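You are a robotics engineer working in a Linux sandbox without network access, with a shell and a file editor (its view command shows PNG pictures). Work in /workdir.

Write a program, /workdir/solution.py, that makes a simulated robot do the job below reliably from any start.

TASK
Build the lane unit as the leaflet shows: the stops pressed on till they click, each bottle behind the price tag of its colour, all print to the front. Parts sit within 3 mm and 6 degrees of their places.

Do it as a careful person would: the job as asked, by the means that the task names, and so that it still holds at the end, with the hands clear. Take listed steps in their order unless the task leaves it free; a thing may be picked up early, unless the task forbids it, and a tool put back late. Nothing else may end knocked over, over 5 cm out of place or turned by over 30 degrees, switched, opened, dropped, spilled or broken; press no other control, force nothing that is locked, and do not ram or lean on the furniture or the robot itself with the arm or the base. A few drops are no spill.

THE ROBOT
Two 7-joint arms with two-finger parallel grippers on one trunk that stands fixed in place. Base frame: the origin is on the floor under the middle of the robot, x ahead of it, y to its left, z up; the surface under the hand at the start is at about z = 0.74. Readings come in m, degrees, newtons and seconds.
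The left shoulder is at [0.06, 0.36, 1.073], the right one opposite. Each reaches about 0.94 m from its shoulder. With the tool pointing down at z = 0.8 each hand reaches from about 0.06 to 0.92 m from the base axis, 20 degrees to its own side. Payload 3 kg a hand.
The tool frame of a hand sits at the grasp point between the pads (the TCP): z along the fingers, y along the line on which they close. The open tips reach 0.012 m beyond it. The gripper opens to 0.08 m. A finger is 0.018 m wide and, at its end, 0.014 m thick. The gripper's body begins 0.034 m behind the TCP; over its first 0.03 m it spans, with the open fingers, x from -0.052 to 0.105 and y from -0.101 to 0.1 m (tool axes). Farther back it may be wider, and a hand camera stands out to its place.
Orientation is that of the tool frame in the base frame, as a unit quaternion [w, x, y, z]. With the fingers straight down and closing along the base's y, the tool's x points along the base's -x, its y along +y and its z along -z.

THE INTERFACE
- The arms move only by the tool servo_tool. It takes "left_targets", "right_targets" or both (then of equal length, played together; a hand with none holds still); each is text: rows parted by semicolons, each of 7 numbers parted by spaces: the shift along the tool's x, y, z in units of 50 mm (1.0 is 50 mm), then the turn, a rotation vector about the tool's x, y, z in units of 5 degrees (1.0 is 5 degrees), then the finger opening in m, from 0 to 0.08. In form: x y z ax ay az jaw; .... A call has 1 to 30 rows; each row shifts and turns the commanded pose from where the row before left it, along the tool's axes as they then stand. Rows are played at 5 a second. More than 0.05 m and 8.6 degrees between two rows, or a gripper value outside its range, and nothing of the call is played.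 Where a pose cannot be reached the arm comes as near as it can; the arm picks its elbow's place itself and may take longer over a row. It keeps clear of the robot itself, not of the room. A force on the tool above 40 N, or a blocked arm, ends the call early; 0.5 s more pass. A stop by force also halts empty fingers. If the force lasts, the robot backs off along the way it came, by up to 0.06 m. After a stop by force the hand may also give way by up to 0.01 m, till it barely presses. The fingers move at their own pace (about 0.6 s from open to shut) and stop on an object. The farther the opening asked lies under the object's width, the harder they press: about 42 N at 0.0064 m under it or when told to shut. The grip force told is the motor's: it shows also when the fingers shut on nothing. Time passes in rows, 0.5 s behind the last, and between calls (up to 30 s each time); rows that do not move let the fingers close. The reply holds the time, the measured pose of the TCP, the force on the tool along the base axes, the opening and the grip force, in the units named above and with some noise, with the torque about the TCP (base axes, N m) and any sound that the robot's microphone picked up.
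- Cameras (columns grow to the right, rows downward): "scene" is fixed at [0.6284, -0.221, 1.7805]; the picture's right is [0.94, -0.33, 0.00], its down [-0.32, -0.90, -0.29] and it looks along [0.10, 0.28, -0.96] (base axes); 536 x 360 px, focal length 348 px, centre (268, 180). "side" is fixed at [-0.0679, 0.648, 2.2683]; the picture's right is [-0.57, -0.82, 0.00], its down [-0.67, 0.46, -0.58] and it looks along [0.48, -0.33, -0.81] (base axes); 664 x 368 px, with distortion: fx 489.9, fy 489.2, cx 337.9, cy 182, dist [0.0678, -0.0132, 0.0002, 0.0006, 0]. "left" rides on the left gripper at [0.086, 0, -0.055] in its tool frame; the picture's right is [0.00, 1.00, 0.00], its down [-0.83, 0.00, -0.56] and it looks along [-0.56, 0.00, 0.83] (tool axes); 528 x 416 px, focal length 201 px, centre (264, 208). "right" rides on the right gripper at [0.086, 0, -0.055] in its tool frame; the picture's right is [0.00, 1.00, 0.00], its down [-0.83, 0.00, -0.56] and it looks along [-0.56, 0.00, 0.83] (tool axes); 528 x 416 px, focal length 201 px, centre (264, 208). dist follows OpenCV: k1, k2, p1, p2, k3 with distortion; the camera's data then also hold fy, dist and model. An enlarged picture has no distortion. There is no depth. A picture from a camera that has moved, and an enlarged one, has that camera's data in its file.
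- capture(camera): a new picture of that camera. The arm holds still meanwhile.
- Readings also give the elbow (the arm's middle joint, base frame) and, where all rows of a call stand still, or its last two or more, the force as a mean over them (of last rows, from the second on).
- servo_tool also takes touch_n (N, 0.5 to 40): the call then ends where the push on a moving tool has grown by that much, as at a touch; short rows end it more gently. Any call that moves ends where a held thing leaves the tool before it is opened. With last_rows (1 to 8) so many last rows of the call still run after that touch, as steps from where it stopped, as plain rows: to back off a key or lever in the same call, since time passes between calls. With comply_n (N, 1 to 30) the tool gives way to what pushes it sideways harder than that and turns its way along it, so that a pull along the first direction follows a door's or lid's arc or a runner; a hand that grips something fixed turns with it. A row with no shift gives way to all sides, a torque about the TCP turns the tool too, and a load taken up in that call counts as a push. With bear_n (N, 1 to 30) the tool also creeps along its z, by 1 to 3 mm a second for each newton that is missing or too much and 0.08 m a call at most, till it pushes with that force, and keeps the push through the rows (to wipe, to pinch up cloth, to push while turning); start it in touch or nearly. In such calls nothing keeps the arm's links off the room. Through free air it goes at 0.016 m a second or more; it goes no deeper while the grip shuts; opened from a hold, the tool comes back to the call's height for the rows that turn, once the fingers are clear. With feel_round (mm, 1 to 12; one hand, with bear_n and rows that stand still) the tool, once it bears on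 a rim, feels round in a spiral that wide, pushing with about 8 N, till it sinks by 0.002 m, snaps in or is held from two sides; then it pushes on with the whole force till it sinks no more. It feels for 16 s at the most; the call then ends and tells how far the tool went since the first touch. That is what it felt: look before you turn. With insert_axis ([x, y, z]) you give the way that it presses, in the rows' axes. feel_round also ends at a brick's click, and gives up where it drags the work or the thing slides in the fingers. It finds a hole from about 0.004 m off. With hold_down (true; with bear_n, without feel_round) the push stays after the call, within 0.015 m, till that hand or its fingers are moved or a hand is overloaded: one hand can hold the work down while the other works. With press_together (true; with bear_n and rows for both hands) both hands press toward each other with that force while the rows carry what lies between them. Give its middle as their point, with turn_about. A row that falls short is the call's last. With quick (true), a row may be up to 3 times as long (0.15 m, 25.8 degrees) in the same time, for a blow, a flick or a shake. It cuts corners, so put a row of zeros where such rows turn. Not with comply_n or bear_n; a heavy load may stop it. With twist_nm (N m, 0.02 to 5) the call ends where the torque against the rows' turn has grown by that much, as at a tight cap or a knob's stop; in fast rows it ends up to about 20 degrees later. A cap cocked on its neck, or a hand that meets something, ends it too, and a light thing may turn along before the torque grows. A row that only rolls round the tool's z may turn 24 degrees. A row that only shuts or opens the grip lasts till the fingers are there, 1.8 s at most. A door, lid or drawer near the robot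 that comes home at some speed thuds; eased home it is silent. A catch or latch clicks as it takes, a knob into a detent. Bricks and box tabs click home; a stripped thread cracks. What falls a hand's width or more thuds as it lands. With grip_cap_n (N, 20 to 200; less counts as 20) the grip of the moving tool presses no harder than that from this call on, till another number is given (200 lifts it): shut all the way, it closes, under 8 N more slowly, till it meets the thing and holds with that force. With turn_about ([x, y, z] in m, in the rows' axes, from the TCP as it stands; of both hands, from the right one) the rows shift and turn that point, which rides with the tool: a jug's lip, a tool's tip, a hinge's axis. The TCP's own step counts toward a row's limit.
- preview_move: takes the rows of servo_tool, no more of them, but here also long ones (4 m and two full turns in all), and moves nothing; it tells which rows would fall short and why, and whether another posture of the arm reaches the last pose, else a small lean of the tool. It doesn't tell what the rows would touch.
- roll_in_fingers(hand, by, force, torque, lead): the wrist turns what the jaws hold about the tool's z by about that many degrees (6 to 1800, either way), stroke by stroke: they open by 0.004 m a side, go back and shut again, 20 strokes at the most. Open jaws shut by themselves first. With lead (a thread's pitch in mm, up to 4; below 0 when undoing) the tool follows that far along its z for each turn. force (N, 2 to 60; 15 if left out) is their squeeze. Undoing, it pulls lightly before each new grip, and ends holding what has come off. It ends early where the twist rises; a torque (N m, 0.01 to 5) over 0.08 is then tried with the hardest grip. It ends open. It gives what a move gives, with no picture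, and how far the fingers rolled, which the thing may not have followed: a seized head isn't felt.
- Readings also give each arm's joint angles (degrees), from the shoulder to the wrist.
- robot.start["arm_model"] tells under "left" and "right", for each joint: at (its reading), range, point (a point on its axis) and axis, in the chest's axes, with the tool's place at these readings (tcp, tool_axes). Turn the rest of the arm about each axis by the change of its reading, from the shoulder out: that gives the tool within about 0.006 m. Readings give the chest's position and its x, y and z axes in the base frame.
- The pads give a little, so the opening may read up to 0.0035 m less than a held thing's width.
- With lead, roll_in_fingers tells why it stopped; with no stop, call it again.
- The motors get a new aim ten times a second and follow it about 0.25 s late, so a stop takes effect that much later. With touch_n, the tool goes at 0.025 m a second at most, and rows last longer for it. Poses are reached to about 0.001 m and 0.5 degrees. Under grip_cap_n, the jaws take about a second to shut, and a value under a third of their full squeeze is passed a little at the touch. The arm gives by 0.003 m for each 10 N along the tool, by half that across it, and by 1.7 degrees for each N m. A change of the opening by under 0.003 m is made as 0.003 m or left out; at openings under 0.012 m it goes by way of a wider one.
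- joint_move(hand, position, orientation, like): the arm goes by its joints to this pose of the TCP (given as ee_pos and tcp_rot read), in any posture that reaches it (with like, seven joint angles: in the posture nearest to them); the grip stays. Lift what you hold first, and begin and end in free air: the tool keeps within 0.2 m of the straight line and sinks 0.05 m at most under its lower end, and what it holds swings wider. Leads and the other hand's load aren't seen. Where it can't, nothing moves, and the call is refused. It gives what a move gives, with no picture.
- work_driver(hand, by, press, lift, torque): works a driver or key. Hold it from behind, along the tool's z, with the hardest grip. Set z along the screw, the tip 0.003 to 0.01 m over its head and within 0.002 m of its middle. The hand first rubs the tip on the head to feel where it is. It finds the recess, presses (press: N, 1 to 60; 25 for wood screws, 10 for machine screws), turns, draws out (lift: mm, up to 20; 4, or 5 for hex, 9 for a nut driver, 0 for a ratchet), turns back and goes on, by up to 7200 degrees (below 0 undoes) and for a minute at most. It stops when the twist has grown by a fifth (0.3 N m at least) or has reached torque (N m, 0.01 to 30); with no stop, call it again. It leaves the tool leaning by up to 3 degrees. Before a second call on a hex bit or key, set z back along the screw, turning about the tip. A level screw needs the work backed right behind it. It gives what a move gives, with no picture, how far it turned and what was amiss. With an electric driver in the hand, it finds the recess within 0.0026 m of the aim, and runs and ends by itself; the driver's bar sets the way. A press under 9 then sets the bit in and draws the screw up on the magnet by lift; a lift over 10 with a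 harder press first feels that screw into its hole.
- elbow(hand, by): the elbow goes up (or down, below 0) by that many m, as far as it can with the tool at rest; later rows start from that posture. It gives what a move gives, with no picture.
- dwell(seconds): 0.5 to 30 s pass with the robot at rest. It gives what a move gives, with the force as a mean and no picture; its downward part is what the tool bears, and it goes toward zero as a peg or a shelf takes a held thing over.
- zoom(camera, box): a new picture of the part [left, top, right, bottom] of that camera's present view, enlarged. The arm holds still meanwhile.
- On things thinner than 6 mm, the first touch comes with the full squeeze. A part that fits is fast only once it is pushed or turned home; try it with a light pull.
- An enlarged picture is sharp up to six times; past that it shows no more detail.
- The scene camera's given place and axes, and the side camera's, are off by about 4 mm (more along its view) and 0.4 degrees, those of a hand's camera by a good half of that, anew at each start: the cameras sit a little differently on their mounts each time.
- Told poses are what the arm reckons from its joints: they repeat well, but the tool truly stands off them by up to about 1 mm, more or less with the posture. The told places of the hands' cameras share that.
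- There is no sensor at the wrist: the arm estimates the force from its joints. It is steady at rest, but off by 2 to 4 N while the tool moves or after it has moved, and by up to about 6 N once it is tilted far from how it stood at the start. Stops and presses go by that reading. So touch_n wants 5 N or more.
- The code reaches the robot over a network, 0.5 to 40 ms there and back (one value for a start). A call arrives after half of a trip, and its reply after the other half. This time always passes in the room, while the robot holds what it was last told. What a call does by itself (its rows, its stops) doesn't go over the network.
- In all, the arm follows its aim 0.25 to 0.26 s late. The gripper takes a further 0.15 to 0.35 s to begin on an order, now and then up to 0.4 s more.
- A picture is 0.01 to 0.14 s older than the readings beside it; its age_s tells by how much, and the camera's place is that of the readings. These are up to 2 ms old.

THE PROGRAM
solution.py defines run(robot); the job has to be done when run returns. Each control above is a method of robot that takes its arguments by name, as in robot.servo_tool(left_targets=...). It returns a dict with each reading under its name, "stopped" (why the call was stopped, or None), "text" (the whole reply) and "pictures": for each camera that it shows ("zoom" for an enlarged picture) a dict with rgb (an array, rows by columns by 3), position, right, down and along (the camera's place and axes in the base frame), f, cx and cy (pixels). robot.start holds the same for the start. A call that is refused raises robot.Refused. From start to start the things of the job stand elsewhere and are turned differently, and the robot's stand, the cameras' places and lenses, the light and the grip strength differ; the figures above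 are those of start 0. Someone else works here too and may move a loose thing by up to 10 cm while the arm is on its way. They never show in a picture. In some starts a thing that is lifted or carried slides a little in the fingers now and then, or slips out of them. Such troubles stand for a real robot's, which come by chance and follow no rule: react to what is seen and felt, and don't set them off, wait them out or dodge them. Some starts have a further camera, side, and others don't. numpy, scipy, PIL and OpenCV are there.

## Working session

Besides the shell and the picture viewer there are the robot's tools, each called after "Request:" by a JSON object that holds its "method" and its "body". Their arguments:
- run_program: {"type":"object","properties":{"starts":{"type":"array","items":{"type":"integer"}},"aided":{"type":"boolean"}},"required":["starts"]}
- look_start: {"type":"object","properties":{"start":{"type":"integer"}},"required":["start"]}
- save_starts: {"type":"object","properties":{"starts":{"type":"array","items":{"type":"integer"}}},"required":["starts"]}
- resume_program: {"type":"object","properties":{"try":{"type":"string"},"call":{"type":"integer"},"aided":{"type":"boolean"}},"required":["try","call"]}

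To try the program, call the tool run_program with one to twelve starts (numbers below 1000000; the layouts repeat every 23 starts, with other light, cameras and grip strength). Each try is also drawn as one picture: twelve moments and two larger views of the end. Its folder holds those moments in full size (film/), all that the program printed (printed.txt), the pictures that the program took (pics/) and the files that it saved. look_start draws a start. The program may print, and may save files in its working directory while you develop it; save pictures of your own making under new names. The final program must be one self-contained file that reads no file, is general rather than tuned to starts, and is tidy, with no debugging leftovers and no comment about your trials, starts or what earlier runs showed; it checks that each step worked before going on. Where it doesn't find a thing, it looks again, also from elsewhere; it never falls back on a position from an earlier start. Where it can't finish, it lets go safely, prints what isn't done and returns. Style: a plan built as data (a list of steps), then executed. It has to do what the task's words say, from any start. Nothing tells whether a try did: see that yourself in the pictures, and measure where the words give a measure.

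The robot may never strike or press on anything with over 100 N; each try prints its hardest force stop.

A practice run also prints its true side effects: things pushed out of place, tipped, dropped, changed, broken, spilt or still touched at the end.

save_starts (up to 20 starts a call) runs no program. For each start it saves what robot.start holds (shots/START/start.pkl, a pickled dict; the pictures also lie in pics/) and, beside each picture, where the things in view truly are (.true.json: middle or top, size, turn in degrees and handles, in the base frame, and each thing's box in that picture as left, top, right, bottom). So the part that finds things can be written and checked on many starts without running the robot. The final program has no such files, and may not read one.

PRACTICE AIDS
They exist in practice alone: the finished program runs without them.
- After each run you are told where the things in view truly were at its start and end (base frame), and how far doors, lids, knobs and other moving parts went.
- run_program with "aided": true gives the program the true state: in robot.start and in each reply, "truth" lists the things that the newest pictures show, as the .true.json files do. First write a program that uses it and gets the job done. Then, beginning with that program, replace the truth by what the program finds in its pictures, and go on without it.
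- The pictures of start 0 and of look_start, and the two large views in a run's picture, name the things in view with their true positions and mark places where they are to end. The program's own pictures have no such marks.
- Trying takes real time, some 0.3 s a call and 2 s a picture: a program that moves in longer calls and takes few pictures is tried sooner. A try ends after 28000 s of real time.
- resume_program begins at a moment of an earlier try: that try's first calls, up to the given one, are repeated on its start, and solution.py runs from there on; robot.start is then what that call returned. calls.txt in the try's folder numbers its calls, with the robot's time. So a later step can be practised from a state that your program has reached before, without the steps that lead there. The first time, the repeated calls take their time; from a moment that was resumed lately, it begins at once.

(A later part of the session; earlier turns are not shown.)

```bash
cd /workdir && cat src/d_scene.py; cat dev/hooks.py dev/drops.py dev/plan_test.py; cat /tmp/plans_before.txt | head -150
```

```text
# ---------------------------------------------------------------- what stands where

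def on_table(shape, pose, height=0.0):
    return raised(pose, TABLE + height - apply(pose, shape.corners)[:, 2].min())


def laid_flat(shape, pose):
    """The nearest pose in which a shape stands or lies on the table."""
    return on_table(shape, levelled(pose @ shift(shape.middle)) @ shift(-shape.middle))


def near_places(place):
    """A part's place, and how it may stand there if it is not quite home."""
    faults = [np.eye(4), shift(5 * Z), shift(10 * Z), *(turn(axis, 3.5) for axis in (X, -X, Y, -Y))]
    return [place @ fault for fault in faults]


def in_place(part, place):
    if part.pose is None or np.any(np.abs(apply(part.pose - place, part.shape.middle)) > (4, 3, 3)):
        return False
    fault = rotvec(inv(place) @ part.pose)
    return np.hypot(*fault[:2]) < (1.5 if part.kind is BOARD else 3.5) and abs(fault[2]) < 5


def freedom_of(thing, slack):
    """A resting thing may only slide and spin; any other may move every way."""
    held_back = 0.02 if thing.resting else slack
    return Freedom(thing, shift(thing.middle), (slack, slack, held_back, held_back, held_back, slack))


class Scene:
    """The things on the table, as the pictures have shown them."""

    def __init__(self):
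        self.base, self.leaflet = Thing(BASE, "slate"), Thing(LEAFLET, "white")
        self.parts = [Thing(BOARD, "teal"), Thing(FENCE, "pale blue"),
                      *(Thing(kind, colour) for kind in (BOTTLE, TAG) for colour in ("orange", "yellow", "green")),
                      *(Thing(STOP, "black") for _ in LANES), *(Thing(DIVIDER, "white") for _ in SLOTS)]
        self.racks = {}
        self.top = np.zeros((0, 2), np.float32)

    def known(self, *but):
        for part in self.parts:
            if part.seat is not None:
                part.pose = None if self.base.pose is None else self.base.pose @ part.seat
        things = (self.base, self.leaflet, *self.racks.values(), *self.parts)
        return [thing for thing in things if thing.pose is not None and thing not in but]

    def obstacles(self, *but):
        return bodies(self.known(*but))

    def note_racks(self):
        self.racks |= {part: Thing(part.kind.holder, "table", part.pose) for part in self.parts if part.sunk}

    def find_top(self, picture):
        """Adds what a picture shows of the table top to its outline."""
        spots = grid(900, 10) + [300, 0, TABLE]
        bare = picture.shows(spots) & (picture.sample(picture.mask("table"), spots) > 0.5)
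        side = round(np.sqrt(len(spots)))
        bare = cv2.morphologyEx(bare.reshape(side, side).astype(np.uint8), cv2.MORPH_OPEN, np.ones((3, 3), np.uint8))
        patches = cv2.connectedComponents(bare)[1].ravel()
        if patches.any():
            largest = spots[patches == 1 + np.bincount(patches)[1:].argmax(), :2].astype(np.float32)
            self.top = cv2.convexHull(np.vstack([self.top, largest]))[:, 0]

    def margin(self, where):
        """How far a place lies from the edge of the table."""
        return cv2.pointPolygonTest(self.top, (float(where[0]), float(where[1])), True) if len(self.top) else 0.0

    def over_table(self, points):
        """Which points are above the table or too near its edge to be surely beside it."""
        outward = unit((np.roll(self.top, -1, axis=0) - self.top) @ [[0, -1], [1, 0]])
        return (points[..., :2] @ outward.T - np.sum(self.top * outward, axis=1)).max(axis=-1) < 14

    def find_leaflet(self, pictures):
        behind = self.base.pose[:3, 3] + 230 * X
        poses = [shift(behind + y * Y) @ turn(Z, yaw) for y, yaw in product((-200, 0, 200), range(-36, 37, 4))]
        score, pose = search(pictures, self.leaflet, poses, grid(144, 12), self.known(self.leaflet), 9)[0]
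        if score > 100:
            self.leaflet.pose = pose
            fit([freedom_of(self.leaflet, 10)], pictures, self.known(), (12, 8, 5), rough=True)

    def seeds(self, thing, pictures, others):
        """Places on the table where a patch of the right colour and size is unaccounted for."""
        sides = np.sort(thing.shape.high - thing.shape.low)
        found = []
        for picture in pictures:
            for pixel, area in zip(*picture.blobs(thing, others)):
                where = picture.at_height(pixel, TABLE + min(thing.shape.middle[2], 75))
                area = area * picture.grain(where) ** 2
                if 0.4 * min(sides[0], 26) * sides[1] < area < 4 * sides[1] * sides[2] and self.margin(where) > 0:
                    found.append((area, where))
        return [where for _, where in sorted(found, key=lambda item: -item[0])[:6]]

    def standing(self, thing, pictures, others):
        """Likely poses of a thing that rests as it comes."""
        shape, trials = thing.shape, []
        reach = 12 + shape.extent / 4
        step = max(2.5, reach / 8)
        for where, rest in product(self.seeds(thing, pictures, others), (np.eye(4), *thing.kind.rests)):
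            poses = [on_table(shape, shift(where) @ turn(Z, yaw) @ rest @ shift(-shape.middle),
                              RACK_FLOOR if thing.sunk else 0) for yaw in range(-90, 270, 10)]
            trials += search(pictures, thing, poses, grid(reach, step), others, 0.5 * step)
        return distinct((pose for _, pose in sorted(trials, key=lambda trial: -trial[0])), 6)

    def fallen(self, thing, pictures, others):
        """Likely poses, in any attitude, of a part around the place where it was lost."""
        gains = [picture.evidence(thing, others) for picture in pictures]
        ground = [spot for spot in grid(300, 6) + [*thing.was[:2, 3], TABLE] if self.margin(spot) > 0]
        spots = np.reshape(ground, (-1, 1, 3)) + np.outer(np.arange(2, 50 + thing.shape.extent / 2, 6), Z)
        votes = sum(picture.sample(gain, spots) for picture, gain in zip(pictures, gains))
        if votes.max() < 0.5:
            return []
        return distinct(tumble(pictures, gains, thing.kind, spots[votes > 0.7 * votes.max()]), 6)

    def judge(self, thing, pictures, pose, rough):
        """Fits a thing from this pose on; gives the merit of the result, and that pose."""
        thing.pose = pose
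        others = self.known(thing)
        if rough:
            fit([freedom_of(thing, 10)], pictures, others, (6, 4, 2.5), rough=True)
        fit([freedom_of(thing, 3)], pictures, others, (2.5, 2.0, 1.2, 0.8))
        matched, length = support(pictures, thing, self.known(thing))
        gap = min(clearance(thing.shape, thing.pose, self.obstacles(thing)), thing.corners[:, 2].min() - TABLE)
        doubt = 0.35 - 0.05 * (thing.resting + (not rough)) + 0.03 * max(abs(gap) - 2, 0) * (not thing.sunk)
        return (matched - doubt * length if length > 2.5 * thing.shape.extent else -np.inf), thing.pose

    def share(self, thing, pictures):
        """How much of a thing's visible contour the pictures bear out."""
        matched, length = support(pictures, thing, self.known(thing))
        return matched / max(length, 1)

    def find(self, thing, pictures, hints=()):
        """Looks for a thing at the hints and all over the pictures; tells how well they bear out the best place."""
        before, thing.pose, rack = thing.pose, None, self.racks.get(thing)
        thing.sunk = thing.kind.rack if rack is None and thing.was is None else 0.0
        others = self.known(thing)
        guesses = self.standing(thing, pictures, others)
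        if thing.was is not None and thing.kind.grips:
            guesses += [thing.was, *self.fallen(thing, pictures, others)]
        trials = [self.judge(thing, pictures, pose, True) for pose in guesses]
        hints = [pose for pose in (*hints, before, rack and rack.pose) if pose is not None]
        hints += [laid_flat(thing.shape, pose) for _, pose in trials if not thing.sunk]
        trials += [self.judge(thing, pictures, pose, False) for pose in hints]
        merit, thing.pose = max(trials, key=lambda trial: trial[0], default=(0, None))
        if merit <= 0:
            thing.pose = None
            thing.lose()
            return 0.0
        if before is None or angle(before, thing.pose) > 30:
            thing.faced = False
        self.face(thing, pictures, next(pose for pose in (before, thing.was, np.eye(4)) if pose is not None))
        share, flat = self.share(thing, pictures), laid_flat(thing.shape, thing.pose)
        if (not thing.sunk and angle(thing.pose, flat) < 15 and distance(thing.pose, flat) < 8
                and clearance(thing.shape, flat, self.obstacles(thing)) > 4):
            thing.pose = flat
        return share

    def seek(self, thing, pictures, expected):
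        """Looks further for a thing that shows badly where it is expected; unless it is there, it counts as lost."""
        thing.pose = thing.was = expected
        if self.find(thing, pictures) and distance(thing.pose, expected) > 6:
            thing.pose = expected
            thing.lose()

    def check(self, thing, pictures):
        """Makes sure that a thing in view is where it was, or finds where it is now."""
        before = thing.pose
        merit, thing.pose = max((self.judge(thing, pictures, before, rough) for rough in (False, True)),
                                key=lambda trial: trial[0])
        if merit == -np.inf:
            thing.pose = before
        elif self.share(thing, pictures) < 0.45:
            self.seek(thing, pictures, before)
        else:
            self.face(thing, pictures, before)
            self.note_racks()

    def face(self, thing, pictures, like):
        """Tells by its print and cap which way round a part is; in doubt, it is like this pose."""
        kind, others = thing.kind, self.known(thing)
        points, normals = kind.shape.skin
        spots, outward, agreement = apply(thing.pose, points), normals @ thing.pose[:3, :3].T, 0.0
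        for picture in pictures:
            facing = np.sum(outward * unit(picture.eye - spots), axis=1)
            seen = picture.shows(spots, others) & (facing > 0.2) & (points[:, 2] > thing.sunk)
            agreement += (picture.sample(picture.mask(thing.colour), spots) - 0.8) * facing * seen
        turns = [turn_about(kind.shape.middle, 180 * axis) for axis in (0 * Z, *kind.twins)
                 if axis[2] or not axis.any() or thing.was is not None]
        scores = np.array([agreement @ kind.plain(turned) for turned in turns])
        likely = [thing.pose @ turned for turned, score in zip(turns, scores) if score > scores.max() - 4]
        thing.pose = min(likely, key=lambda pose: angle(pose, like))
        thing.faced |= len(likely) == 1 or not any(kind.label)

    def register(self, pictures):
        """Fits the base with its parts to the pictures, and the second camera to the first; gives these freedoms."""
        base, cameras, trials = self.base, [picture.pose for picture in pictures], []
        riders = [part for part in self.parts if part.seat is not None and part.kind is not BOTTLE]
        expected = on_table(base.shape, levelled(base.pose))
        for offset in sorted(grid(5, 5), key=np.linalg.norm):
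            base.pose = shift(offset) @ expected
            freedoms = [Freedom(base, shift(base.middle), (2, 2, 0.7, 0.1, 0.1, 1), riders)]
            for picture, picture.pose, slack in zip(pictures, cameras, (0.1, 1.0)):
                freedoms.append(Freedom(picture, picture.tool, (slack, slack, slack, 0.2, 0.2, 0.2)))
            fit(freedoms, pictures, self.known(), (3.0, 2.0, 1.5, 1.0))
            matched, length = sum(edge_support(pictures, thing, self.known(thing)) for thing in (base, *riders))
            trials.append((matched / max(length, 300) - 0.08 * offset.any(), freedoms))
            if trials[0][0] > 0.52:
                break
        share, freedoms = max(trials, key=lambda trial: trial[0])
        for freedom in freedoms:
            freedom.move(freedom.change * (share > 0.4))
        return freedoms if share > 0.4 else None

    def in_hand(self, thing, pictures, freedoms=()):
        """Fits a held part, which may have slid between the pads."""
        tool, expected, others = pictures[0].tool, thing.pose, self.known(thing)
        pivots = [tool @ turn(Y, pivot) @ inv(tool) @ expected for pivot in range(-30, 31, 5)]
        slid = search(pictures, thing, pivots, grid(20, 2, tool[:3, 0], tool[:3, 2]), others)
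        trials = []
        for thing.pose, bonus in ((expected, 0.08), (expected, 0.0), (slid[0][1], 0.0), (slid[1][1], 0.0)):
            if not bonus:
                fit([Freedom(thing, tool, thing.kind.play)], pictures, others, (4, 2.5), rough=True)
            fit([Freedom(thing, tool, thing.kind.play)], pictures, others, (2.5, 1.5, 1.0))
            matched, length = support(pictures, thing, others)
            trials.append((matched - (0.3 - bonus) * length, thing.pose))
        thing.pose = max(trials, key=lambda trial: trial[0])[1]
        self.face(thing, pictures, expected)
        fit([*freedoms, Freedom(thing, tool, thing.kind.play)], pictures, self.known(), (1.0, 0.7, 0.6))

    def sits(self, part, pictures):
        """Tells whether a part that was built in is in its place; one that stands high or leans is loose again."""
        seat, place, trials = part.seat, self.base.pose @ part.seat, []
        if support(pictures, part, self.known(part))[1] < 2.5 * part.shape.extent:
            return True
        part.seat = None
        for rank, pose in enumerate(near_places(place)):
            self.judge(part, pictures, pose, False)
            trials.append((self.share(part, pictures) - 0.12 * bool(rank), part.pose))
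        share, part.pose = max(trials, key=lambda trial: trial[0])
        self.face(part, pictures, place)
        if share < 0.36:
            self.seek(part, pictures, place)
        if in_place(part, place):
            part.seat = seat
        return part.seat is not None


# ================= dev hooks
import time as _time, traceback as _tb, pickle as _pk
_LOG=[None]; _T0=_time.time(); _N=[0]; _CELL=[None]
_NAMES={BASE:'base',STOP:'stop',DIVIDER:'divider',TAG:'tag',FENCE:'fence',BOARD:'board',BOTTLE:'bottle',LEAFLET:'leaflet'}
def log(*a):
    if _LOG[0] is None: _LOG[0]=open('log.txt','w')
    print(f'[{_N[0]}]',*a,file=_LOG[0],flush=True)
def _f(v,n=1): return '('+' '.join(f'{x:.{n}f}' for x in np.ravel(v))+')'
def _p(T): return 'None' if T is None else _f(T[:3,3])+_f(rotvec(T))
class _Robot:
    def __init__(s,r): s._r=r; s.start=r.start; s.Refused=r.Refused; s.truth={}
    def __getattr__(s,n):
        def f(**k):
            _N[0]+=1
            r=getattr(s._r,n)(**k)
            if 'truth' in r: s.truth=r['truth']
            if n=='servo_tool':
                h='left' if 'left_targets' in k else 'right'
                ex=[l for l in r['text'].split('\n') if l and not l.split(':')[0].endswith(('ee_pos','tcp_rot','force','torque','opening','angles','elbow','position','axes','time',"tool's z of"))]
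                opt={a:b for a,b in k.items() if not a.endswith('targets') and a!='insert_axis'}
                log('   ',h[0],f"t={r['time']}",k[h+'_targets'].count(';')+1,opt or '',_f(np.array(r[h+'_ee_pos'])*1000),'F',_f(r[h+'_ft_force']),'op',round(r[h+'_opening']*1000,1),'j',_f(r[h+'_joint angles'][:3],0),' | '.join(x.split('; the commanded')[0].replace('the force on the tool changed by as much as was asked','TOUCH') for x in ex))
            if n=='joint_move': log('joint_move',k['hand'],_f(r[k['hand']+'_joint angles'],0),r['stopped'])
            if n=='preview_move' and 'fall short' in r['text']: log('preview',r['text'][:170])
            return r
        return f
def _draw(p,things):
    im=np.clip(255*(p.rgb/255)**0.75,0,255).astype(np.uint8); im=cv2.resize(im,None,fx=1.5,fy=1.5,interpolation=cv2.INTER_CUBIC)
    for t in things:
        P,n,T,sp=outline(p,t,t.pose,[o for o in things if o is not t])
        for q,d,l in zip(P,T,sp):
            u=p.pixels(np.array([q-d*l*.2,q+d*l*.2]))*1.5-.5
            cv2.line(im,tuple((u[0]*16).astype(int)),tuple((u[1]*16).astype(int)),(255,0,255),1,cv2.LINE_AA,4)
    return im[::-1,::-1]
def _save(tag,pics):
    ims=[_draw(p,_CELL[0].scene.known()) for p in pics]
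    cv2.imwrite(f'o{_N[0]:03d}_{tag}.jpg',np.ascontiguousarray(np.hstack(ims)[...,::-1]),[1,88])
def _wrap(cls,name,after=None,before=None):
    o=getattr(cls,name)
    def f(self,*a,**k):
        c=before(self,*a,**k) if before else None
        r=o(self,*a,**k)
        if after: after(self,r,c,*a,**k)
        return r
    setattr(cls,name,f)
def _nm(t): return _NAMES[t.kind]+'/'+t.colour
def _scene(S):
    al=[S.base,S.leaflet]+S.parts
    return dict(things=[(t.pose,t.seat,t.sunk,t.faced,t.was) for t in al],top=S.top,racks={al.index(t):r.pose for t,r in S.racks.items()})
def _snap(S,pics):
    return _scene(S)|dict(pics=[dict(n=p.n,pose=p.pose,tool=p.tool,tone=p.table_tone,hands=p.hs) for p in pics])
def _dump(tag,S,pics,thing=None):
    d=_snap(S,pics); d['thing']=None if thing is None else ([S.base,S.leaflet]+S.parts).index(thing)
    _pk.dump(d,open(f's{_N[0]:03d}_{tag}.pkl','wb'))
def _lk(s,r,c,*a): r.n=_N[0]; r.hs=[(round(x.opening),x.pose) for x in (s,s.other)]
_wrap(Arm,'look',_lk)
_wrap(Arm,'calibrate',lambda s,r,c:log('calib',s.name,r,_p(inv(MOUNT)@s.mount)))
_wrap(Cell,'__init__',lambda s,r,c,*a:_CELL.__setitem__(0,s))
def _sup(S,t,pics):
    if t.pose is None: return 'LOST'
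    m,l=support(pics,t,S.known(t)); a,b=edge_support(pics,t,S.known(t)); return f'sup {m/max(l,1):.2f} e {a/max(b,1):.2f} len {l/t.shape.extent:.1f}'
def _tru(t):
    tr=_CELL[0].arms[0].robot.truth
    c=[x for x in (tr.get('things',[]) if isinstance(tr,dict) else tr) if _NAMES[t.kind] in x['name']]
    if not c or t.pose is None: return ''
    x=min(c,key=lambda x:np.linalg.norm(np.array(x['centre'])*1000-t.middle))
    return f"TRUTH d{_f(t.middle-np.array(x['centre'])*1000)} yaw {x.get('yaw')} tilt {x.get('tilt')}"
def _fi(s,r,c,t,p,h=()):
    log('find',_nm(t),_sup(s,t,p),_p(t.pose),'' if t.faced else 'UNFACED','' if t.pose is None or t.resting else 'ODD',f'{_time.time()-c:.0f}s',_tru(t) if t.was is not None else '')
    if t.was is not None and p: _save('find',p)
_wrap(Scene,"find",_fi,lambda s,t,p,h=():(_dump('find',s,p,t),_time.time())[1])
_wrap(Scene,'find_leaflet',lambda s,r,c,p:log('leaflet',_p(s.leaflet.pose)))
_wrap(Cell,'look_for',lambda s,r,c,t,p=():_save('survey',p) if len(t)>3 and p else None)
_wrap(Scene,'check',lambda s,r,c,t,p:(log('check',_nm(t),_sup(s,t,p),'moved',_p(None if t.pose is None else inv(c)@t.pose),_tru(t)),_save('check',p)),lambda s,t,p:(_dump('check',s,p,t),t.pose)[1])
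_wrap(Scene,'register',lambda s,r,c,p:log('register',bool(r),_sup(s,s.base,p),_p(s.base.pose),[_f(f.change,2) for f in (r or [])[1:]][1:],_tru(s.base)),lambda s,p:_dump('reg',s,p,next((a.load for a in _CELL[0].arms if a.load),None)))
_wrap(Scene,'in_hand',lambda s,r,c,t,p,f=():(log('in_hand',_nm(t),_sup(s,t,p),'slid',_p(inv(p[0].tool)@t.pose@inv(c)@p[0].tool),'on base',_p(inv(s.base.pose)@t.pose),'' if t.faced else 'UNFACED'),_save('hand',p)),lambda s,t,p,f=():(f or _dump('hand',s,p,t),t.pose)[1])
_wrap(Scene,'sits',lambda s,r,c,t,p:(log('sits',_nm(t),r,c,'->',_sup(s,t,p) if not r else '',_p(None if t.pose is None else inv(s.base.pose)@t.pose),_tru(t)),r or _save('sits',p)),lambda s,t,p:(_dump('sits'+str(s.parts.index(t)),s,p,t),s.known(),_sup(s,t,p))[2])
def _ds(m):
    if m is None: return 'NONE'
    g=m.grasp.pose; q=lambda S:'-' if S is None else f"lean{np.degrees(np.arccos(min(1,-S.tool(g)[2,2]))):.0f} r{m.arm.posture(S.tool(g))[1]:.0f} q{m.arm.posture(S.tool(g))[2]:.0f}"+(f' askew{S.askew}' if S.askew else '')
    return f"{m.arm.name} {m.price:.0f} {_f(g[:3,3],0)} w{m.grasp.width} {q(m.start)} -> {q(m.end)} "+('final' if m.final else f'PASS {_f(m.passed.pose[:3,3],0)} w{m.passed.width}' if m.passed else 'via' if m.grasp.width else 'DRAG '+_f((m.end.pose-m.start.pose)[:2,3],0))
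_wrap(Planner,'route',lambda s,r,c,t,g:log('ROUTE',_nm(t),_ds(r),f'{_time.time()-c:.0f}s'),lambda *a:_time.time())
_wrap(Arm,'unwind',lambda s,r,c:log('UNWIND',s.name,c,_f(s.joints,0)),lambda s:_f(s.joints,0))
def _fl(s,r,c,*a,**k):
    S=_CELL[0].scene
    if s.load and S.base.pose is not None: log('  felt',r,'part on base',_p(inv(S.base.pose)@s.load.pose),'from',c)
_wrap(Arm,'feel',_fl,lambda s,*a,**k:_p(inv(_CELL[0].scene.base.pose)@s.load.pose) if s.load and _CELL[0].scene.base.pose is not None else None)
_PLAN=[None]
def _state():
    c=_CELL[0]; S=c.scene; al=[S.base,S.leaflet]+S.parts; st=c.arms[0].robot.start
    st={k:st[k] for k in ('arm_model','chest position')}|dict(pictures={a.name:{k:(v if k!='rgb' else np.shape(v)) for k,v in st['pictures'][a.name].items()} for a in c.arms})
    return _scene(S)|dict(start=st,n=_N[0],
      arms=[dict(mount=a.mount,told_mount=a.told_mount,table_tone=a.table_tone,jaw=a.jaw,grip=a.grip,width=a.width,load=a.load and al.index(a.load)) for a in c.arms])
def _restore(c,plan,d):
    S=c.scene; al=[S.base,S.leaflet]+S.parts; S.top=d['top']
    S.racks={al[k]:Thing(al[k].kind.holder,'table',T) for k,T in d['racks'].items()}
    for t,v in zip(al,d['things']):
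        t.pose,t.seat,t.sunk,t.faced,t.was=v
        if t.seat is not None: t.seat=next(s.seat for s in plan if np.allclose(s.seat,t.seat))
    for a,v in zip(c.arms,d['arms']):
        a.__dict__.update(v); a.load=a.load and al[a.load]
    _N[0]=d['n']
_mp=make_plan
def make_plan():
    _PLAN[0]=_mp(); return _PLAN[0]
_do=Cell.install
def _install(cell,thing,seat):
    _pk.dump(_state(),open(f'state{_N[0]:03d}.pkl','wb'))
    log('=====',next(s.name for s in _PLAN[0] if s.seat is seat),f'{_time.time()-_T0:.0f}s')
    try: return _do(cell,thing,seat)
    except Trouble as e:
        log('TROUBLE',e); raise
Cell.install=_install
_STATE=None
_sv=Cell.survey
def _survey(s):
    if _STATE is None: return _sv(s)
    _restore(s,_PLAN[0],_STATE)
Cell.survey=_survey
_run=run
def run(robot):
    r=_Robot(robot)
    if _STATE:
        r.start=dict(r.start)|_STATE['start']
        for v in r.start['pictures'].values(): v['rgb']=np.zeros(v['rgb'],np.uint8)
    try: _run(r)
    except Exception:
        log(_tb.format_exc()); print(_tb.format_exc()[-700:])
    log('END',f'{_time.time()-_T0:.0f}s')

# ---- practice only: let parts go at random moments of the carry
_RNG=[None]; _DROPPED=set(); _ARMED=[None]; _RATE=0.6
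def _tk(s,r,c,thing,move):
    if _RNG[0] is None: _RNG[0]=np.random.default_rng(int(abs(thing.pose[0,3])*1000))
    _ARMED[0]=None
    if thing not in _DROPPED and thing.kind is not BOARD and _RNG[0].random()<_RATE:
        _DROPPED.add(thing); _ARMED[0]=_RNG[0].choice([0,_RNG[0].random(),_RNG[0].random(),_RNG[0].random(),1])
_wrap(Cell,'take',_tk)
_fo=Arm.follow
def _follow(s,path,step=40.0):
    if s.load and _ARMED[0] is not None:
        rows=s.rows([s.pose,*path],step)[:26]; k=int(_ARMED[0]*len(rows)); _ARMED[0]=None
        rows=np.vstack([np.zeros((2,6)),rows,np.zeros((3,6))]); key=s.name+'_targets'
        a=s.targets(rows[:k+1])[key]; s.jaw=s.width+6; b=s.targets(rows[k+1:k+4])[key]
        t=s.load; s.load=None; s.call(s.robot.servo_tool,**{key:a+';'+b}); t.pose=s.pose@s.grip
        log('DROPPED',_nm(t),_p(t.pose)); t.lose(); raise Trouble('dropped on purpose')
    return _fo(s,path,step)
Arm.follow=_follow
_SKIP=Counter(); _un=undone
def undone(cell,plan): return [s for s in _un(cell,plan) if _SKIP[id(s.seat)]<5]
_in2=Cell.install
def _install2(cell,thing,seat):
    try: return _in2(cell,thing,seat)
    except Trouble:
        _SKIP[id(seat)]+=1
        if _SKIP[id(seat)]==5:
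            log('TROUBLE GIVEN UP',_nm(thing),_p(thing.pose)); thing.was=None
            with suppress(Trouble): cell.back_off(True)
        raise
Cell.install=_install2
import sys; sys.path.insert(0,'/workdir/dev')
from offline import *
import glob
class R: pass
def scene_of(i):
    th={}
    for f in glob.glob(f'/workdir/shots/{i}/pics/*.true.json'):
        for t in json.load(open(f))['things']: th[(t['name'],tuple(t['centre']))]=t
    r=R(); r.start=pickle.load(open(f'/workdir/shots/{i}/start.pkl','rb'))
    S=Scene(); S.top=np.array([[540,-550],[1200,-550],[1200,650],[540,650]],np.float32)
    free=[S.base]+S.parts
    for t in th.values():
        k=[k for k,n in NAMES.items() if n in t['name'] or (n=='base' and 'unit base' in t['name'])]
        if not k: continue
        p=next(p for p in free if p.kind is k[0]); free.remove(p)
        p.sunk=p.kind.rack; p.faced=True
        p.pose=on_table(p.shape,shift(np.array(t['centre'])*1000)@turn(Z,t['yaw']+90)@(turn(Y,-90) if t['tilt'] else np.eye(4))@shift(-p.shape.middle),6*bool(p.sunk))
    by=next((p.pose[1,3]-280 for p in S.parts if p.kind in(BOARD,FENCE) and p.pose is not None),None)
    if S.base.pose is None: S.base.pose=shift(765,by,740)
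    by=S.base.pose[1,3]
    for k,xy in ((BOARD,[(868,280)]),(FENCE,[(802,280)]),(DIVIDER,[(665,202+45*j) for j in range(4)]),(TAG,[(745,-360),(745,-285),(745,-210)])):
        for p,(x,y) in zip([p for p in S.parts if p.kind is k],xy): p.pose,p.sunk,p.faced=shift(x,by+y,746),k.rack,True
    S.note_racks()
    arms=[Arm(r,'left'),Arm(r,'right')]; arms[0].other,arms[1].other=arms[::-1]
    return S,arms
SEQ=[(STOP,shift(8.6,y,14)) for y in LANES.values()]+[(DIVIDER,shift(13.2,y,14)) for y in list(SLOTS.values())[::-1]]+[(TAG,shift(-67,y,14)) for y in (56,-56,0)]+[(FENCE,shift(-41,0,14))]+[(BOTTLE,shift(-21,y,14)) for y in (56,-56,0)]+[(BOARD,shift(67.5,0,14))]
def desc(m):
    if m is None: return 'NONE'
    g=m.grasp.pose; q=lambda S:'-' if S is None else f"lean{np.degrees(np.arccos(min(1,-S.tool(g)[2,2]))):.0f} r{m.arm.posture(S.tool(g))[1]:.0f} q{m.arm.posture(S.tool(g))[2]:.0f}"+(f' askew{S.askew}' if S.askew else '')
    return f"{m.arm.name[0]} {m.price:.0f} {f_(g[:3,3],0)} w{m.grasp.width} {q(m.start)} -> {q(m.end)} "+('final' if m.final else f'PASS {f_(m.passed.pose[:3,3],0)} w{m.passed.width}' if m.passed else 'via')
DROP=[None]
def play(P,t,seat,verbose):
    out=[]
    for leg in range(7):
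        t0=time.time(); m=P.route(t,Stand(P.scene.base.pose@seat,(20,12) if t.kind is BOARD else (8,5)))
        if verbose: print(NAMES[t.kind],desc(m),f'{time.time()-t0:.1f}s')
        out.append('NONE' if not m else f"{m.arm.name[0]}{m.price:.0f}"+('' if m.final else '~' if m.passed else '>' if m.grasp.width else f'D{f_((m.end.pose-m.start.pose)[:2,3],0)}>'))
        for a in P.arms: a.load=None
        if not m or m.final: break
        t.pose,t.sunk=m.end.pose,0
        if m.passed: o=m.arm.other; o.load,o.grip,o.width=t,inv(m.passed.pose),m.passed.width
        elif not m.grasp.width: t.pose=DROP[0](t,t.pose,P.scene.obstacles(t),np.random.default_rng(leg))
        else: t.pose=on_table(t.shape,levelled(t.pose))
    for a in P.arms: a.load=None
    return ''.join(out)
if __name__=='__main__':
  verbose=len(sys.argv)<4
  for i in map(int,sys.argv[1:]):
    S,arms=scene_of(i); P=Planner(S,arms); print('==',i,S.base.pose[1,3],end=' ' if not verbose else '\n'); T0=time.time()
    for kind,seat in SEQ:
        c=[p for p in S.parts if p.kind is kind and p.seat is None and p.pose is not None]
        if not c: print('?',end=' '); continue
        r=play(P,c[0],seat,verbose)
        if not verbose: print(NAMES[kind][:2]+':'+r,end=' ')
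        c[0].seat=seat; c[0].sunk=0
    print(f'{time.time()-T0:.0f}s')
```

```bash
cd /workdir && cat src/c_vision.py
```

```text
# ---------------------------------------------------------------- pictures

def camera_pose(data):
    T = shift(1000 * np.asarray(data["position"]))
    T[:3, :3] = Rotation.from_matrix(np.array([data[axis] for axis in ("right", "down", "along")]).T).as_matrix()
    return T


def tones(rgb):
    log = np.log(np.maximum(rgb, 0) + 4)
    return np.stack([log.mean(-1), log[..., 0] - log[..., 1], log[..., 2] - log[..., 1]], axis=-1)


class Picture:
    def __init__(self, data, pose, hands=(), table_tone=None):
        self.rgb = cv2.GaussianBlur(data["rgb"].astype(np.float32), (0, 0), 0.7)
        self.size = np.array(self.rgb.shape[1::-1])
        self.f, self.centre = data["f"], np.array([data["cx"], data["cy"]])
        self.pose, self.hands, self.table_tone = pose, list(hands), table_tone
        self.masks = {}

    @property
    def eye(self):
        return self.pose[:3, 3]

    def pixels(self, points):
        local = (points - self.eye) @ self.pose[:3, :3]
        return local[..., :2] / np.maximum(local[..., 2:], 1.0) * self.f + self.centre

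    def grain(self, points):
        """The size of a pixel at these points."""
        return np.maximum((points - self.eye) @ self.pose[:3, 2], 1.0) / self.f

    def at_height(self, pixels, z):
        ray = np.insert((pixels - self.centre) / self.f, 2, 1.0, axis=-1) @ self.pose[:3, :3].T
        return self.eye + ray * (z - self.eye[2]) / np.minimum(ray[..., 2:], -1e-3)

    def sample(self, image, points):
        uv = (self.pixels(points) - 0.5).astype(np.float32).reshape(len(points), -1, 2)
        values = cv2.remap(image, uv, None, cv2.INTER_LINEAR, borderMode=cv2.BORDER_REPLICATE)
        return values.reshape(points.shape[:-1] + image.shape[2:])

    def shows(self, points, others=()):
        """Which points lie in the picture with neither a hand nor one of the other things before them."""
        uv = self.pixels(points)
        seen = np.all((uv > 3) & (uv < self.size - 3), axis=1)
        blinds = [(shape, pose, 1.5) for shape, pose in self.hands] + [(t.shape, t.pose, 0.0) for t in others]
        for shape, pose, grow in blinds:
            back = inv(pose)
            eye, local = apply(back, self.eye), apply(back, points)
            ray = unit(local - eye)
            near = seen & (np.linalg.norm(np.cross(ray, shape.middle - eye), axis=1) < shape.extent + 2)
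            if near.any():
                hidden = shape.hides(eye, local[near], grow)
                seen[near] = ~hidden[:, shape.gaps(eye[None])[0] > 10].any(axis=1)
        return seen

    def mask(self, colour):
        """How well each pixel has this colour, from 0 to 1."""
        if colour not in self.masks:
            tone = tones(self.rgb) - self.table_tone
            low, high = np.array(COLOURS[colour]).T
            inside = np.minimum((tone - low) / (0.06 + 0.5 * np.abs(low)), (high - tone) / (0.06 + 0.3 * np.abs(high)))
            self.masks[colour] = np.clip(0.5 + inside.min(axis=-1), 0, 1).astype(np.float32)
        return self.masks[colour]

    def covered(self, shapes):
        """The pixels that these shapes cover."""
        mask = np.zeros(self.size[::-1], np.uint8)
        for shape, pose in shapes:
            for solid in shape.solids:
                corners = apply(pose, solid.corners)
                if np.min((corners - self.eye) @ self.pose[:3, 2]) > 10:
                    hull = cv2.convexHull(self.pixels(corners).astype(np.int32))
                    cv2.polylines(cv2.fillConvexPoly(mask, hull, 1), [hull], True, 1, 4)
        return mask > 0

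    def blobs(self, thing, others):
        """Middles and areas of the patches of a thing's colour that no hand or other thing accounts for."""
        mask = ((self.mask(thing.colour) > 0.5) & ~self.covered(self.hands + bodies(others))).astype(np.uint8)
        mask = cv2.morphologyEx(mask, cv2.MORPH_OPEN, np.ones((2, 2), np.uint8))
        _, _, stats, middles = cv2.connectedComponentsWithStats(cv2.dilate(mask, np.ones((3, 3), np.uint8)))
        return middles[1:], stats[1:, cv2.CC_STAT_AREA]

    def evidence(self, thing, others):
        """How much each pixel speaks for (up to 1) or against (down to -1) the thing being there."""
        gain = 2 * self.mask(thing.colour) - 1
        gain[self.covered(bodies(t for t in others if t.kind not in (BASE, LEAFLET))) & (gain < 0)] *= 0.4
        gain[self.covered(bodies(t for t in others if t.kind is LEAFLET)) & (gain > 0)] *= 0.6
        gain[self.covered(self.hands + bodies(t for t in others if t.colour == thing.colour))] = 0
        gain[[0, -1]], gain[:, [0, -1]] = 0, 0
        return gain


def outline(picture, thing, pose, others=(), outer=False):
    """A thing's visible contour: points, normals, directions and the length that each point stands for."""
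    shape, eye = thing.shape, apply(inv(pose), picture.eye)
    index, points, normals = shape.contour(eye)
    keep = picture.shows(apply(pose, points), others) & (points[:, 2] > thing.sunk - 1)
    if outer:
        beyond = points + 1.5 * normals
        keep &= shape.printed[index] | ~shape.hides(eye, 2 * beyond - eye).any(axis=1)
        if thing.kind is BOTTLE:
            keep &= shape.owner[index] == 0
    R = pose[:3, :3].T
    return apply(pose, points[keep]), normals[keep] @ R, shape.tangents[index[keep]] @ R, shape.span[index[keep]]


def likeness(pictures, thing, pose, others=(), shifts=np.zeros((1, 3)), margin=0.0):
    """For each shift of the pose, the length of contour with the thing's colour only inside, and not on both sides."""
    matched, length = np.zeros((2, len(shifts)))
    for picture in pictures:
        points, normals, _, spans = outline(picture, thing, pose, others, outer=True)
        if len(points):
            step = np.maximum(1.2 * picture.grain(points), max(margin, 1.0))[:, None] * normals
            inside, outside = (picture.sample(picture.mask(thing.colour), points + shifts[:, None] + side * step)
                               for side in (-1, 1))
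            matched += (inside - outside) @ spans
            length += (1 - np.minimum(inside, outside)) @ spans
    return np.array([matched, length])


def search(pictures, thing, poses, shifts, others=(), margin=0.0):
    """Each pose at its best shift, with its evidence; the best first."""
    trials = []
    for pose in poses:
        evidence = (1, -0.15) @ likeness(pictures, thing, pose, others, shifts, margin)
        trials.append((evidence.max(), shift(shifts[evidence.argmax()]) @ pose))
    return sorted(trials, key=lambda trial: -trial[0])


def tumble(pictures, gains, kind, places):
    """Poses in any attitude near these places, by how much evidence their silhouettes cover; the best first."""
    random, shape = np.random.default_rng(0), kind.shape
    points, normals = (values[kind.plain()][:200] for values in shape.skin)

    def rated(R, middles):
        middles[:, 2] = np.maximum(middles[:, 2], TABLE - (R[:, 2] @ (shape.corners - shape.middle).T).min(1))
        spots, outward = (points - shape.middle) @ R.mT + middles[:, None], normals @ R.mT
        facing = [np.einsum("nkd,nd->nk", outward, unit(picture.eye - middles)) for picture in pictures]
        return np.sum([p.sample(gain, spots) for p, gain in zip(pictures, gains)] * np.maximum(facing, 0), axis=(0, 2))

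    R, middles = Rotation.random(2000, rng=random).as_matrix(), random.choice(places, 2000)
    scores = rated(R, middles)
    for count, rounds, size in ((2000, 3, 25), (600, 12, 15), (200, 30, 8), (60, 60, 3)):
        R, middles, scores = (values[np.argsort(-scores)[:count]] for values in (R, middles, scores))
        for _ in range(rounds):
            steps = random.normal(0, size, (count, 6)) * random.random((count, 1))
            turned = Rotation.from_rotvec(steps[:, :3], degrees=True).as_matrix() @ R
            moved = middles + steps[:, 3:] * shape.extent / 80
            better = (new := rated(turned, moved)) > scores
            R[better], middles[better], scores[better] = turned[better], moved[better], new[better]
    return [shift(middles[k]) @ turn(Rotation.from_matrix(R[k]).as_rotvec(degrees=True)) @ shift(-shape.middle)
            for k in np.argsort(-scores)]


def grid(reach, step, a=X, b=Y):
    line = np.arange(-reach, reach + step / 2, step)
    return np.array([u * a + v * b for u, v in product(line, line)])


def edge_offsets(picture, points, normals, tangents, reach, strength, image):
    """How far along each normal the clearest edge lies, and how clear it is."""
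    step = 0.5 * picture.grain(points)
    count = int(np.clip(reach / np.median(step), 3, 60))
    ticks = np.arange(-count - 2, count + 3)
    beside = np.array([-2, 0, 2])[:, None] * (step[:, None] * tangents)[:, None, None]
    across = ticks[:, None, None] * (step[:, None] * normals)[:, None, None]
    profile = picture.sample(image, points[:, None, None] + across + beside).mean(axis=2)
    slope, trust = strength(profile[:, :-2], profile[:, 2:])
    before, here, after = slope[:, :-2], slope[:, 1:-1], slope[:, 2:]
    peaks = np.where((here >= before) & (here > after) & (here > 0), (slope * trust)[:, 1:-1], 0.0)
    pick = np.arange(len(points)), np.argmax(peaks * np.exp(-2 * (ticks[2:-2] / count) ** 2), axis=1)
    fine = 0.5 * (before - after)[pick] / np.minimum((before - 2 * here + after)[pick], -1e-6)
    return (ticks[2:-2][pick[1]] + np.clip(fine, -1, 1)) * step, peaks[pick]


def thing_edges(picture, thing, others, reach, rough):
    """Contour points, their normals, the offsets of the edges seen there, how clear those are, and lengths."""
    points, normals, tangents, spans = outline(picture, thing, thing.pose, others, outer=rough)
    if not len(points):
        return points, normals, spans, spans, spans

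    def strength(inner, outer):
        fall = inner - outer
        if rough:
            return 6 * fall[..., 3], 1.0
        expected = ((tones(inner[..., :3]) - tones(outer[..., :3])) @ thing.kind.contrast > 0) | (fall[..., 3] > 0.1)
        return np.linalg.norm(fall[..., :3], axis=-1) / 8, np.where(expected, 1.0, 0.2)

    image = np.dstack([picture.rgb, picture.mask(thing.colour)])
    offsets, clear = edge_offsets(picture, points, normals, tangents, reach, strength, image)
    return points, normals, offsets, np.clip(clear - 0.2, 0, 1), spans


def edge_support(pictures, thing, others):
    """How much of a thing's contour lies on edges in the pictures; and how much of it is in view."""
    matched, length = 0.0, 0.0
    for picture in pictures:
        points, _, offsets, clear, spans = thing_edges(picture, thing, others, 1.5, False)
        matched += np.sum(spans * clear * np.exp(-(offsets / (0.4 + 0.6 * picture.grain(points))) ** 2))
        length += spans.sum()
    return np.array([matched, length])


def support(pictures, thing, others):
    """The same by edges and by colour."""
    return (edge_support(pictures, thing, others) + likeness(pictures, thing, thing.pose, others)[:, 0]) / 2


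class Freedom:
    """Lets the pose of a thing or picture move about a hinge frame, by about so many mm and degrees."""

    def __init__(self, item, hinge, sigma, riders=()):
        self.item, self.hinge, self.sigma, self.riders = item, hinge, np.array(sigma, float), riders
        self.start, self.change = item.pose, np.zeros(6)

    def rates(self, points, normals):
        normals = normals @ self.hinge[:3, :3]
        return np.hstack([normals, np.radians(np.cross(apply(inv(self.hinge), points), normals))])

    def move(self, change):
        self.change = change
        self.item.pose = self.hinge @ shift(change[:3]) @ turn(change[3:]) @ inv(self.hinge) @ self.start
        for rider in self.riders:
            rider.pose = self.item.pose @ rider.seat


def adjust(freedoms, rates, offsets, weights, scale):
    """One robust least-squares step of all freedoms."""
    prior = np.concatenate([f.sigma for f in freedoms]) ** -2.0
    now = np.concatenate([f.change for f in freedoms])
    step = np.zeros(len(now))
    for widen in (3, 2, 1.5, 1, 1):
        weighted = rates.T * (weights / (1 + ((offsets - rates @ step) / (scale * widen)) ** 2) ** 2)
        step = np.linalg.solve(weighted @ rates + np.diag(prior), weighted @ offsets - prior * now)
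    for freedom, change in zip(freedoms, (now + step).reshape(-1, 6)):
        freedom.move(change)


def fit(freedoms, pictures, scene, reaches=(2.0, 1.2, 0.8), rough=False):
    """Moves things and cameras till the things' contours lie on the edges in the pictures."""
    things = [(f, thing) for f in freedoms if isinstance(f.item, Thing) for thing in (f.item, *f.riders)]
    for reach in reaches:
        rows = []
        for (own, thing), picture in product(things, pictures):
            others = [t for t in scene if t is not thing]
            points, normals, offsets, clear, spans = thing_edges(picture, thing, others, reach, rough)
            weights = clear * spans / 6 / (0.15 + 0.4 * picture.grain(points)) ** 2
            rates = [f.rates(points, normals) * (int(f is own) - int(f.item is picture)) for f in freedoms]
            rows.append(np.column_stack([*rates, offsets, weights, reach / 2 + 0.4 * picture.grain(points)]))
        rows = np.vstack(rows)
        adjust(freedoms, rows[:, :-3], *rows[:, -3:].T)


def calibrate(picture, opening):
    """Corrects a hand camera's pose in its tool frame by the fingers that it sees."""
    points, tangents, light = finger_lines(opening)
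    signed = light.any(axis=1)
    freedom = Freedom(picture, picture.pose, (1.5, 1.5, 3.0, 0.25, 0.25, 0.25))

    def strength(inner, outer):
        rise = (outer - inner).mean(axis=-1)
        return np.where(signed[:, None], rise, np.abs(rise)), 1.0

    for reach in (6, 4, 3, 2, 1, 0.6, 0.5):
        normals = unit(np.cross(tangents, points - picture.eye))
        normals *= np.where(np.sum(normals * light, axis=1) < 0, -1, 1)[:, None]
        offsets, clear = edge_offsets(picture, points, normals, tangents, reach, strength, picture.rgb)
        weights = np.clip(clear / 4 - 0.3, 0, 1) / max(0.12, reach / 6) ** 2
        adjust([freedom], -freedom.rates(points, normals), offsets, weights, reach / 2)
    return np.mean((np.abs(offsets) < 0.2) & (weights > 0))
```

```bash
cd /workdir && ls -la /tmp/plans_before.txt; ps aux | grep python | head; cat dev/build.py; cat dev/offline.py; cat dev/fuzz.py; cat /tmp/ed.py; ls /tmp/src_v5
```

```text
-rw-r--r-- 1 agent agent 948 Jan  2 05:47 /tmp/plans_before.txt
agent     8220  0.0  0.0   4320  2592 ?        S    05:47   0:00 grep python
import glob,sys
parts=[open(f).read() for f in sorted(glob.glob('/workdir/src/[a-z]_*.py'))]
src=''.join(parts)
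open('/workdir/dev/prog.py','w').write(src)
if len(sys.argv)>1:
    extra=''.join(open(f).read() for f in sys.argv[1:] if f!='final')
    open('/workdir/solution.py','w').write(src+extra)
print(len(src.split('\n')),'lines')
import sys,pickle,time,json; sys.path.insert(0,'/workdir/dev')
from prog import *
import prog
a=np.radians(34.22)
MOUNT=shift(86,0,-55); MOUNT[:3,:3]=np.array([[0,1,0],[-np.cos(a),0,-np.sin(a)],[-np.sin(a),0,np.cos(a)]]).T
def draw(p,things,S=2,col=(255,0,255),gamma=0.8,rot=True):
    im=cv2.resize(np.clip(255*(p.rgb/255)**gamma,0,255).astype(np.uint8),None,fx=S,fy=S,interpolation=cv2.INTER_CUBIC)
    for t in things:
        if t.pose is None: continue
        P,n,T,sp=outline(p,t,t.pose,[o for o in things if o is not t and o.pose is not None])
        if not len(P): continue
        for q,d,l in zip(P,T,sp):
            u=p.pixels(np.array([q-d*l*.25,q+d*l*.25]))*S-.5
            cv2.line(im,tuple((u[0]*16).astype(int)),tuple((u[1]*16).astype(int)),col,1,cv2.LINE_AA,4)
    return im[::-1,::-1] if rot else im
def sheet(ims,cols,out='/tmp/m.png'):
    h=max(i.shape[0] for i in ims); w=max(i.shape[1] for i in ims)
    ims=[np.pad(i,((0,h-i.shape[0]),(0,w-i.shape[1]),(0,0))) for i in ims]
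    while len(ims)%cols: ims.append(ims[0]*0)
    cv2.imwrite(out,np.ascontiguousarray(np.vstack([np.hstack(ims[i:i+cols]) for i in range(0,len(ims),cols)])[...,::-1]))
NAMES={BASE:'base',STOP:'stop',DIVIDER:'divider',TAG:'tag',FENCE:'fence',BOARD:'board',BOTTLE:'bottle',LEAFLET:'leaflet'}
def yaw_of(T): return np.degrees(np.arctan2(-T[0,1],T[1,1]))
def err(t,truth):
    if t.pose is None: return 'NONE'
    c=[x for x in truth if NAMES[t.kind] in x['name']]
    if not c: return f'{t.pose[:3,3].round(0)} yaw {yaw_of(t.pose):.1f}'
    x=min(c,key=lambda x:np.linalg.norm(np.array(x['centre'])*1000-t.middle))
    d=t.middle-np.array(x['centre'])*1000; dy=(yaw_of(t.pose)-x['yaw']-90+180)%360-180
    return f"{d.round(1)} "+(f"dyaw {dy:.1f}" if not x['tilt'] else f"lying up={t.pose[2,2]:.0f}")

import glob as _g
from PIL import Image as _I
def load(path):
    """scene, pictures, thing from a snapshot"""
    d=pickle.load(open(path,'rb')); folder=path.rsplit('/',1)[0]
    S=Scene(); al=[S.base,S.leaflet]+S.parts; S.top=d['top']
    for t,v in zip(al,d['things']): t.pose,t.seat,t.sunk,t.faced,t.was=(*v,None)[:5]
    S.racks={al[k]:Thing(al[k].kind.holder,'table',T) for k,T in d.get('racks',{}).items()}
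    pics=[]
    for p in d['pics']:
        calls=[int(l.split()[0]) for l in open(folder+'/calls.txt') if l.split()[-1] in ('zoom','capture')]
        files=sorted((x for x in _g.glob(folder+'/pics/*.png') if '/000_' not in x),key=lambda x:int(x.rsplit('/',1)[1].split('_')[0]))
        f=files[calls.index(p['n'])-len(calls)]
        j=json.load(open(f[:-4]+'.json')); j['rgb']=np.array(_I.open(f).convert('RGB'))
        q=Picture(j,p['pose'],[(hand_shape(o),T) for o,T in p['hands']],p['tone']); q.tool=p['tool']; pics.append(q)
    return S,pics,None if d['thing'] is None else al[d['thing']]
def f_(v,n=1): return '('+' '.join(f'{x:.{n}f}' for x in np.ravel(v))+')'
def p_(T): return 'None' if T is None else f_(T[:3,3])+f_(rotvec(T))
import sys; sys.path.insert(0,'/workdir/dev')
from plan_test import *
from multiprocessing import Pool
Arm.can_follow=lambda s,p:True
def drop(t,pose,obst,rng):
    sh=t.shape; com=np.array([-3.5,0,17.]) if t.kind is STOP else sh.middle
    near=[(s,T) for s,T in obst if s.nearest(apply(inv(T),apply(pose,sh.middle)[None]*[1,1,0]+[0,0,TABLE+20]),300)<sh.extent+70]
    g=lambda T:gap(sh,T,near,8)
    while g(pose)<0.2: pose=raised(pose,5)
    while (d:=g(pose))>0.25: pose=raised(pose,-max(d-0.2,0.1))
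    for size,n in ((6,250),(3,350),(1.2,300),(0.5,150)):
        for _ in range(n):
            s=rng.normal(0,size,6)*rng.random(); s[2]*=0.3; s[5]*=0.4; c=apply(pose,com)
            T=turn_about(c,s[3:]*40/sh.extent)@pose
            T=shift(s[0]*.3,s[1]*.3,-abs(s[2]))@T
            if apply(T,sh.corners)[:,2].min()<TABLE+0.05: T=on_table(sh,T,0.05)
            if apply(T,com)[2]<c[2]-0.04*np.linalg.norm(s[:2])*.3 and g(T)>0: pose=T
    flat=on_table(sh,levelled(pose))
    if angle(flat,pose)<4 and abs(flat[2,3]-pose[2,3])<3: pose=flat
    return pose
DROP[0]=drop
def make(seed):
    rng=np.random.default_rng(seed); i=seed%23
    S,arms=scene_of(i); P=Planner(S,arms); k=rng.integers(len(SEQ)-1)
    for j,(kind,seat) in enumerate(SEQ[:k+1]):
        c=[p for p in S.parts if p.kind is kind and p.seat is None and p.pose is not None]
        if not c:
            if j==k: return None
            continue
        t=min(c,key=lambda p:distance(p.pose,S.base.pose))
        if j<k: t.seat=seat; t.sunk=0
    goal=Stand(S.base.pose@seat,(8,5)); m=P.route(t,goal)
    if not m or m.passed: return None
    a=m.arm; a.other.pose=a.other.aside; a.load,a.grip,a.width,a.jaw,a.opening=t,inv(m.grasp.pose),m.grasp.width,0,m.grasp.width
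    a.pose=raised(m.start.tool(m.grasp.pose),20+kind.rack); t.sunk=0
    try: path=[a.pose]*3+P.way(a,raised(m.end.pose@m.grasp.pose,kind.rim+35))
    except Blocked: return None
    path+=[path[-1]]*2
    pose=path[rng.integers(len(path))]@a.grip; h=pose[2,3]-TABLE; a.load=None; a.pose=a.aside
    pose=shift(*rng.normal(0,5+0.2*h,2),0)@turn_about(apply(pose,t.shape.middle),rng.normal(0,rng.choice([10,40,90]),3))@pose
    pose=drop(t,pose,S.obstacles(t),rng)
    return seed,i,k,[(p.pose,p.seat,p.sunk) for p in S.parts],S.parts.index(t),pose
def restore(case):
    seed,i,k,parts,n,pose=case; S,arms=scene_of(i)
    for p,v in zip(S.parts,parts): p.pose,p.seat,p.sunk=v
    t=S.parts[n]; t.pose=t.was=pose
    for a in arms: a.pose=a.aside
    return S,Planner(S,arms),t,SEQ[k][1]
def test(case):
    S,P,t,seat=restore(case); t0=time.time(); info=f"{case[0]} {NAMES[t.kind]} at{f_(t.middle-S.base.pose[:3,3],0)} up{f_(t.pose[2,:3],2)} {'rest' if t.resting else 'odd'} r{min(np.linalg.norm((t.middle-a.shoulder)[:2]) for a in P.arms):.0f}"
    r=play(P,t,seat,False)
    return NAMES[t.kind],'NONE' not in r and r[-1] not in '~>',info,r,time.time()-t0
if __name__=='__main__':
    if sys.argv[1]=='make':
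        R=[r for r in Pool(2).map(make,range(int(sys.argv[2])),4) if r]; pickle.dump(R,open('/workdir/dev/cases.pkl','wb')); print(len(R))
    else:
        C=pickle.load(open('/workdir/dev/cases.pkl','rb'))
        if sys.argv[1]=='failed': bad=pickle.load(open('/tmp/bad.pkl','rb')); C=[c for c in C if c[0] in bad]
        R=Pool(2).map(test,C,2)
        for n in sorted({r[0] for r in R}):
            r=[x for x in R if x[0]==n]; print(n,sum(x[1] for x in r),'of',len(r),'max time',round(max(x[4] for x in r)))
            for x in r:
                if not x[1] or sys.argv[2:]: print('    ',x[2],x[3])
        if sys.argv[1]=='all': pickle.dump([c[0] for c,r in zip(C,R) if not r[1]],open('/tmp/bad.pkl','wb'))
def sub(f,a,b,n=1):
    f='/workdir/src/'+f+'.py'
    s=open(f).read(); assert s.count(a)==n,(f,a,s.count(a)); open(f,'w').write(s.replace(a,b))
def cut(f,start,end,new):
    f='/workdir/src/'+f+'.py'
    s=open(f).read(); i=s.index(start); j=s.index(end,i) if end else len(s); open(f,'w').write(s[:i]+new+s[j:])
a_geom.py
b_parts.py
c_vision.py
d_scene.py
e_arm.py
f_plan.py
g_cell.py
h_steps.py
```

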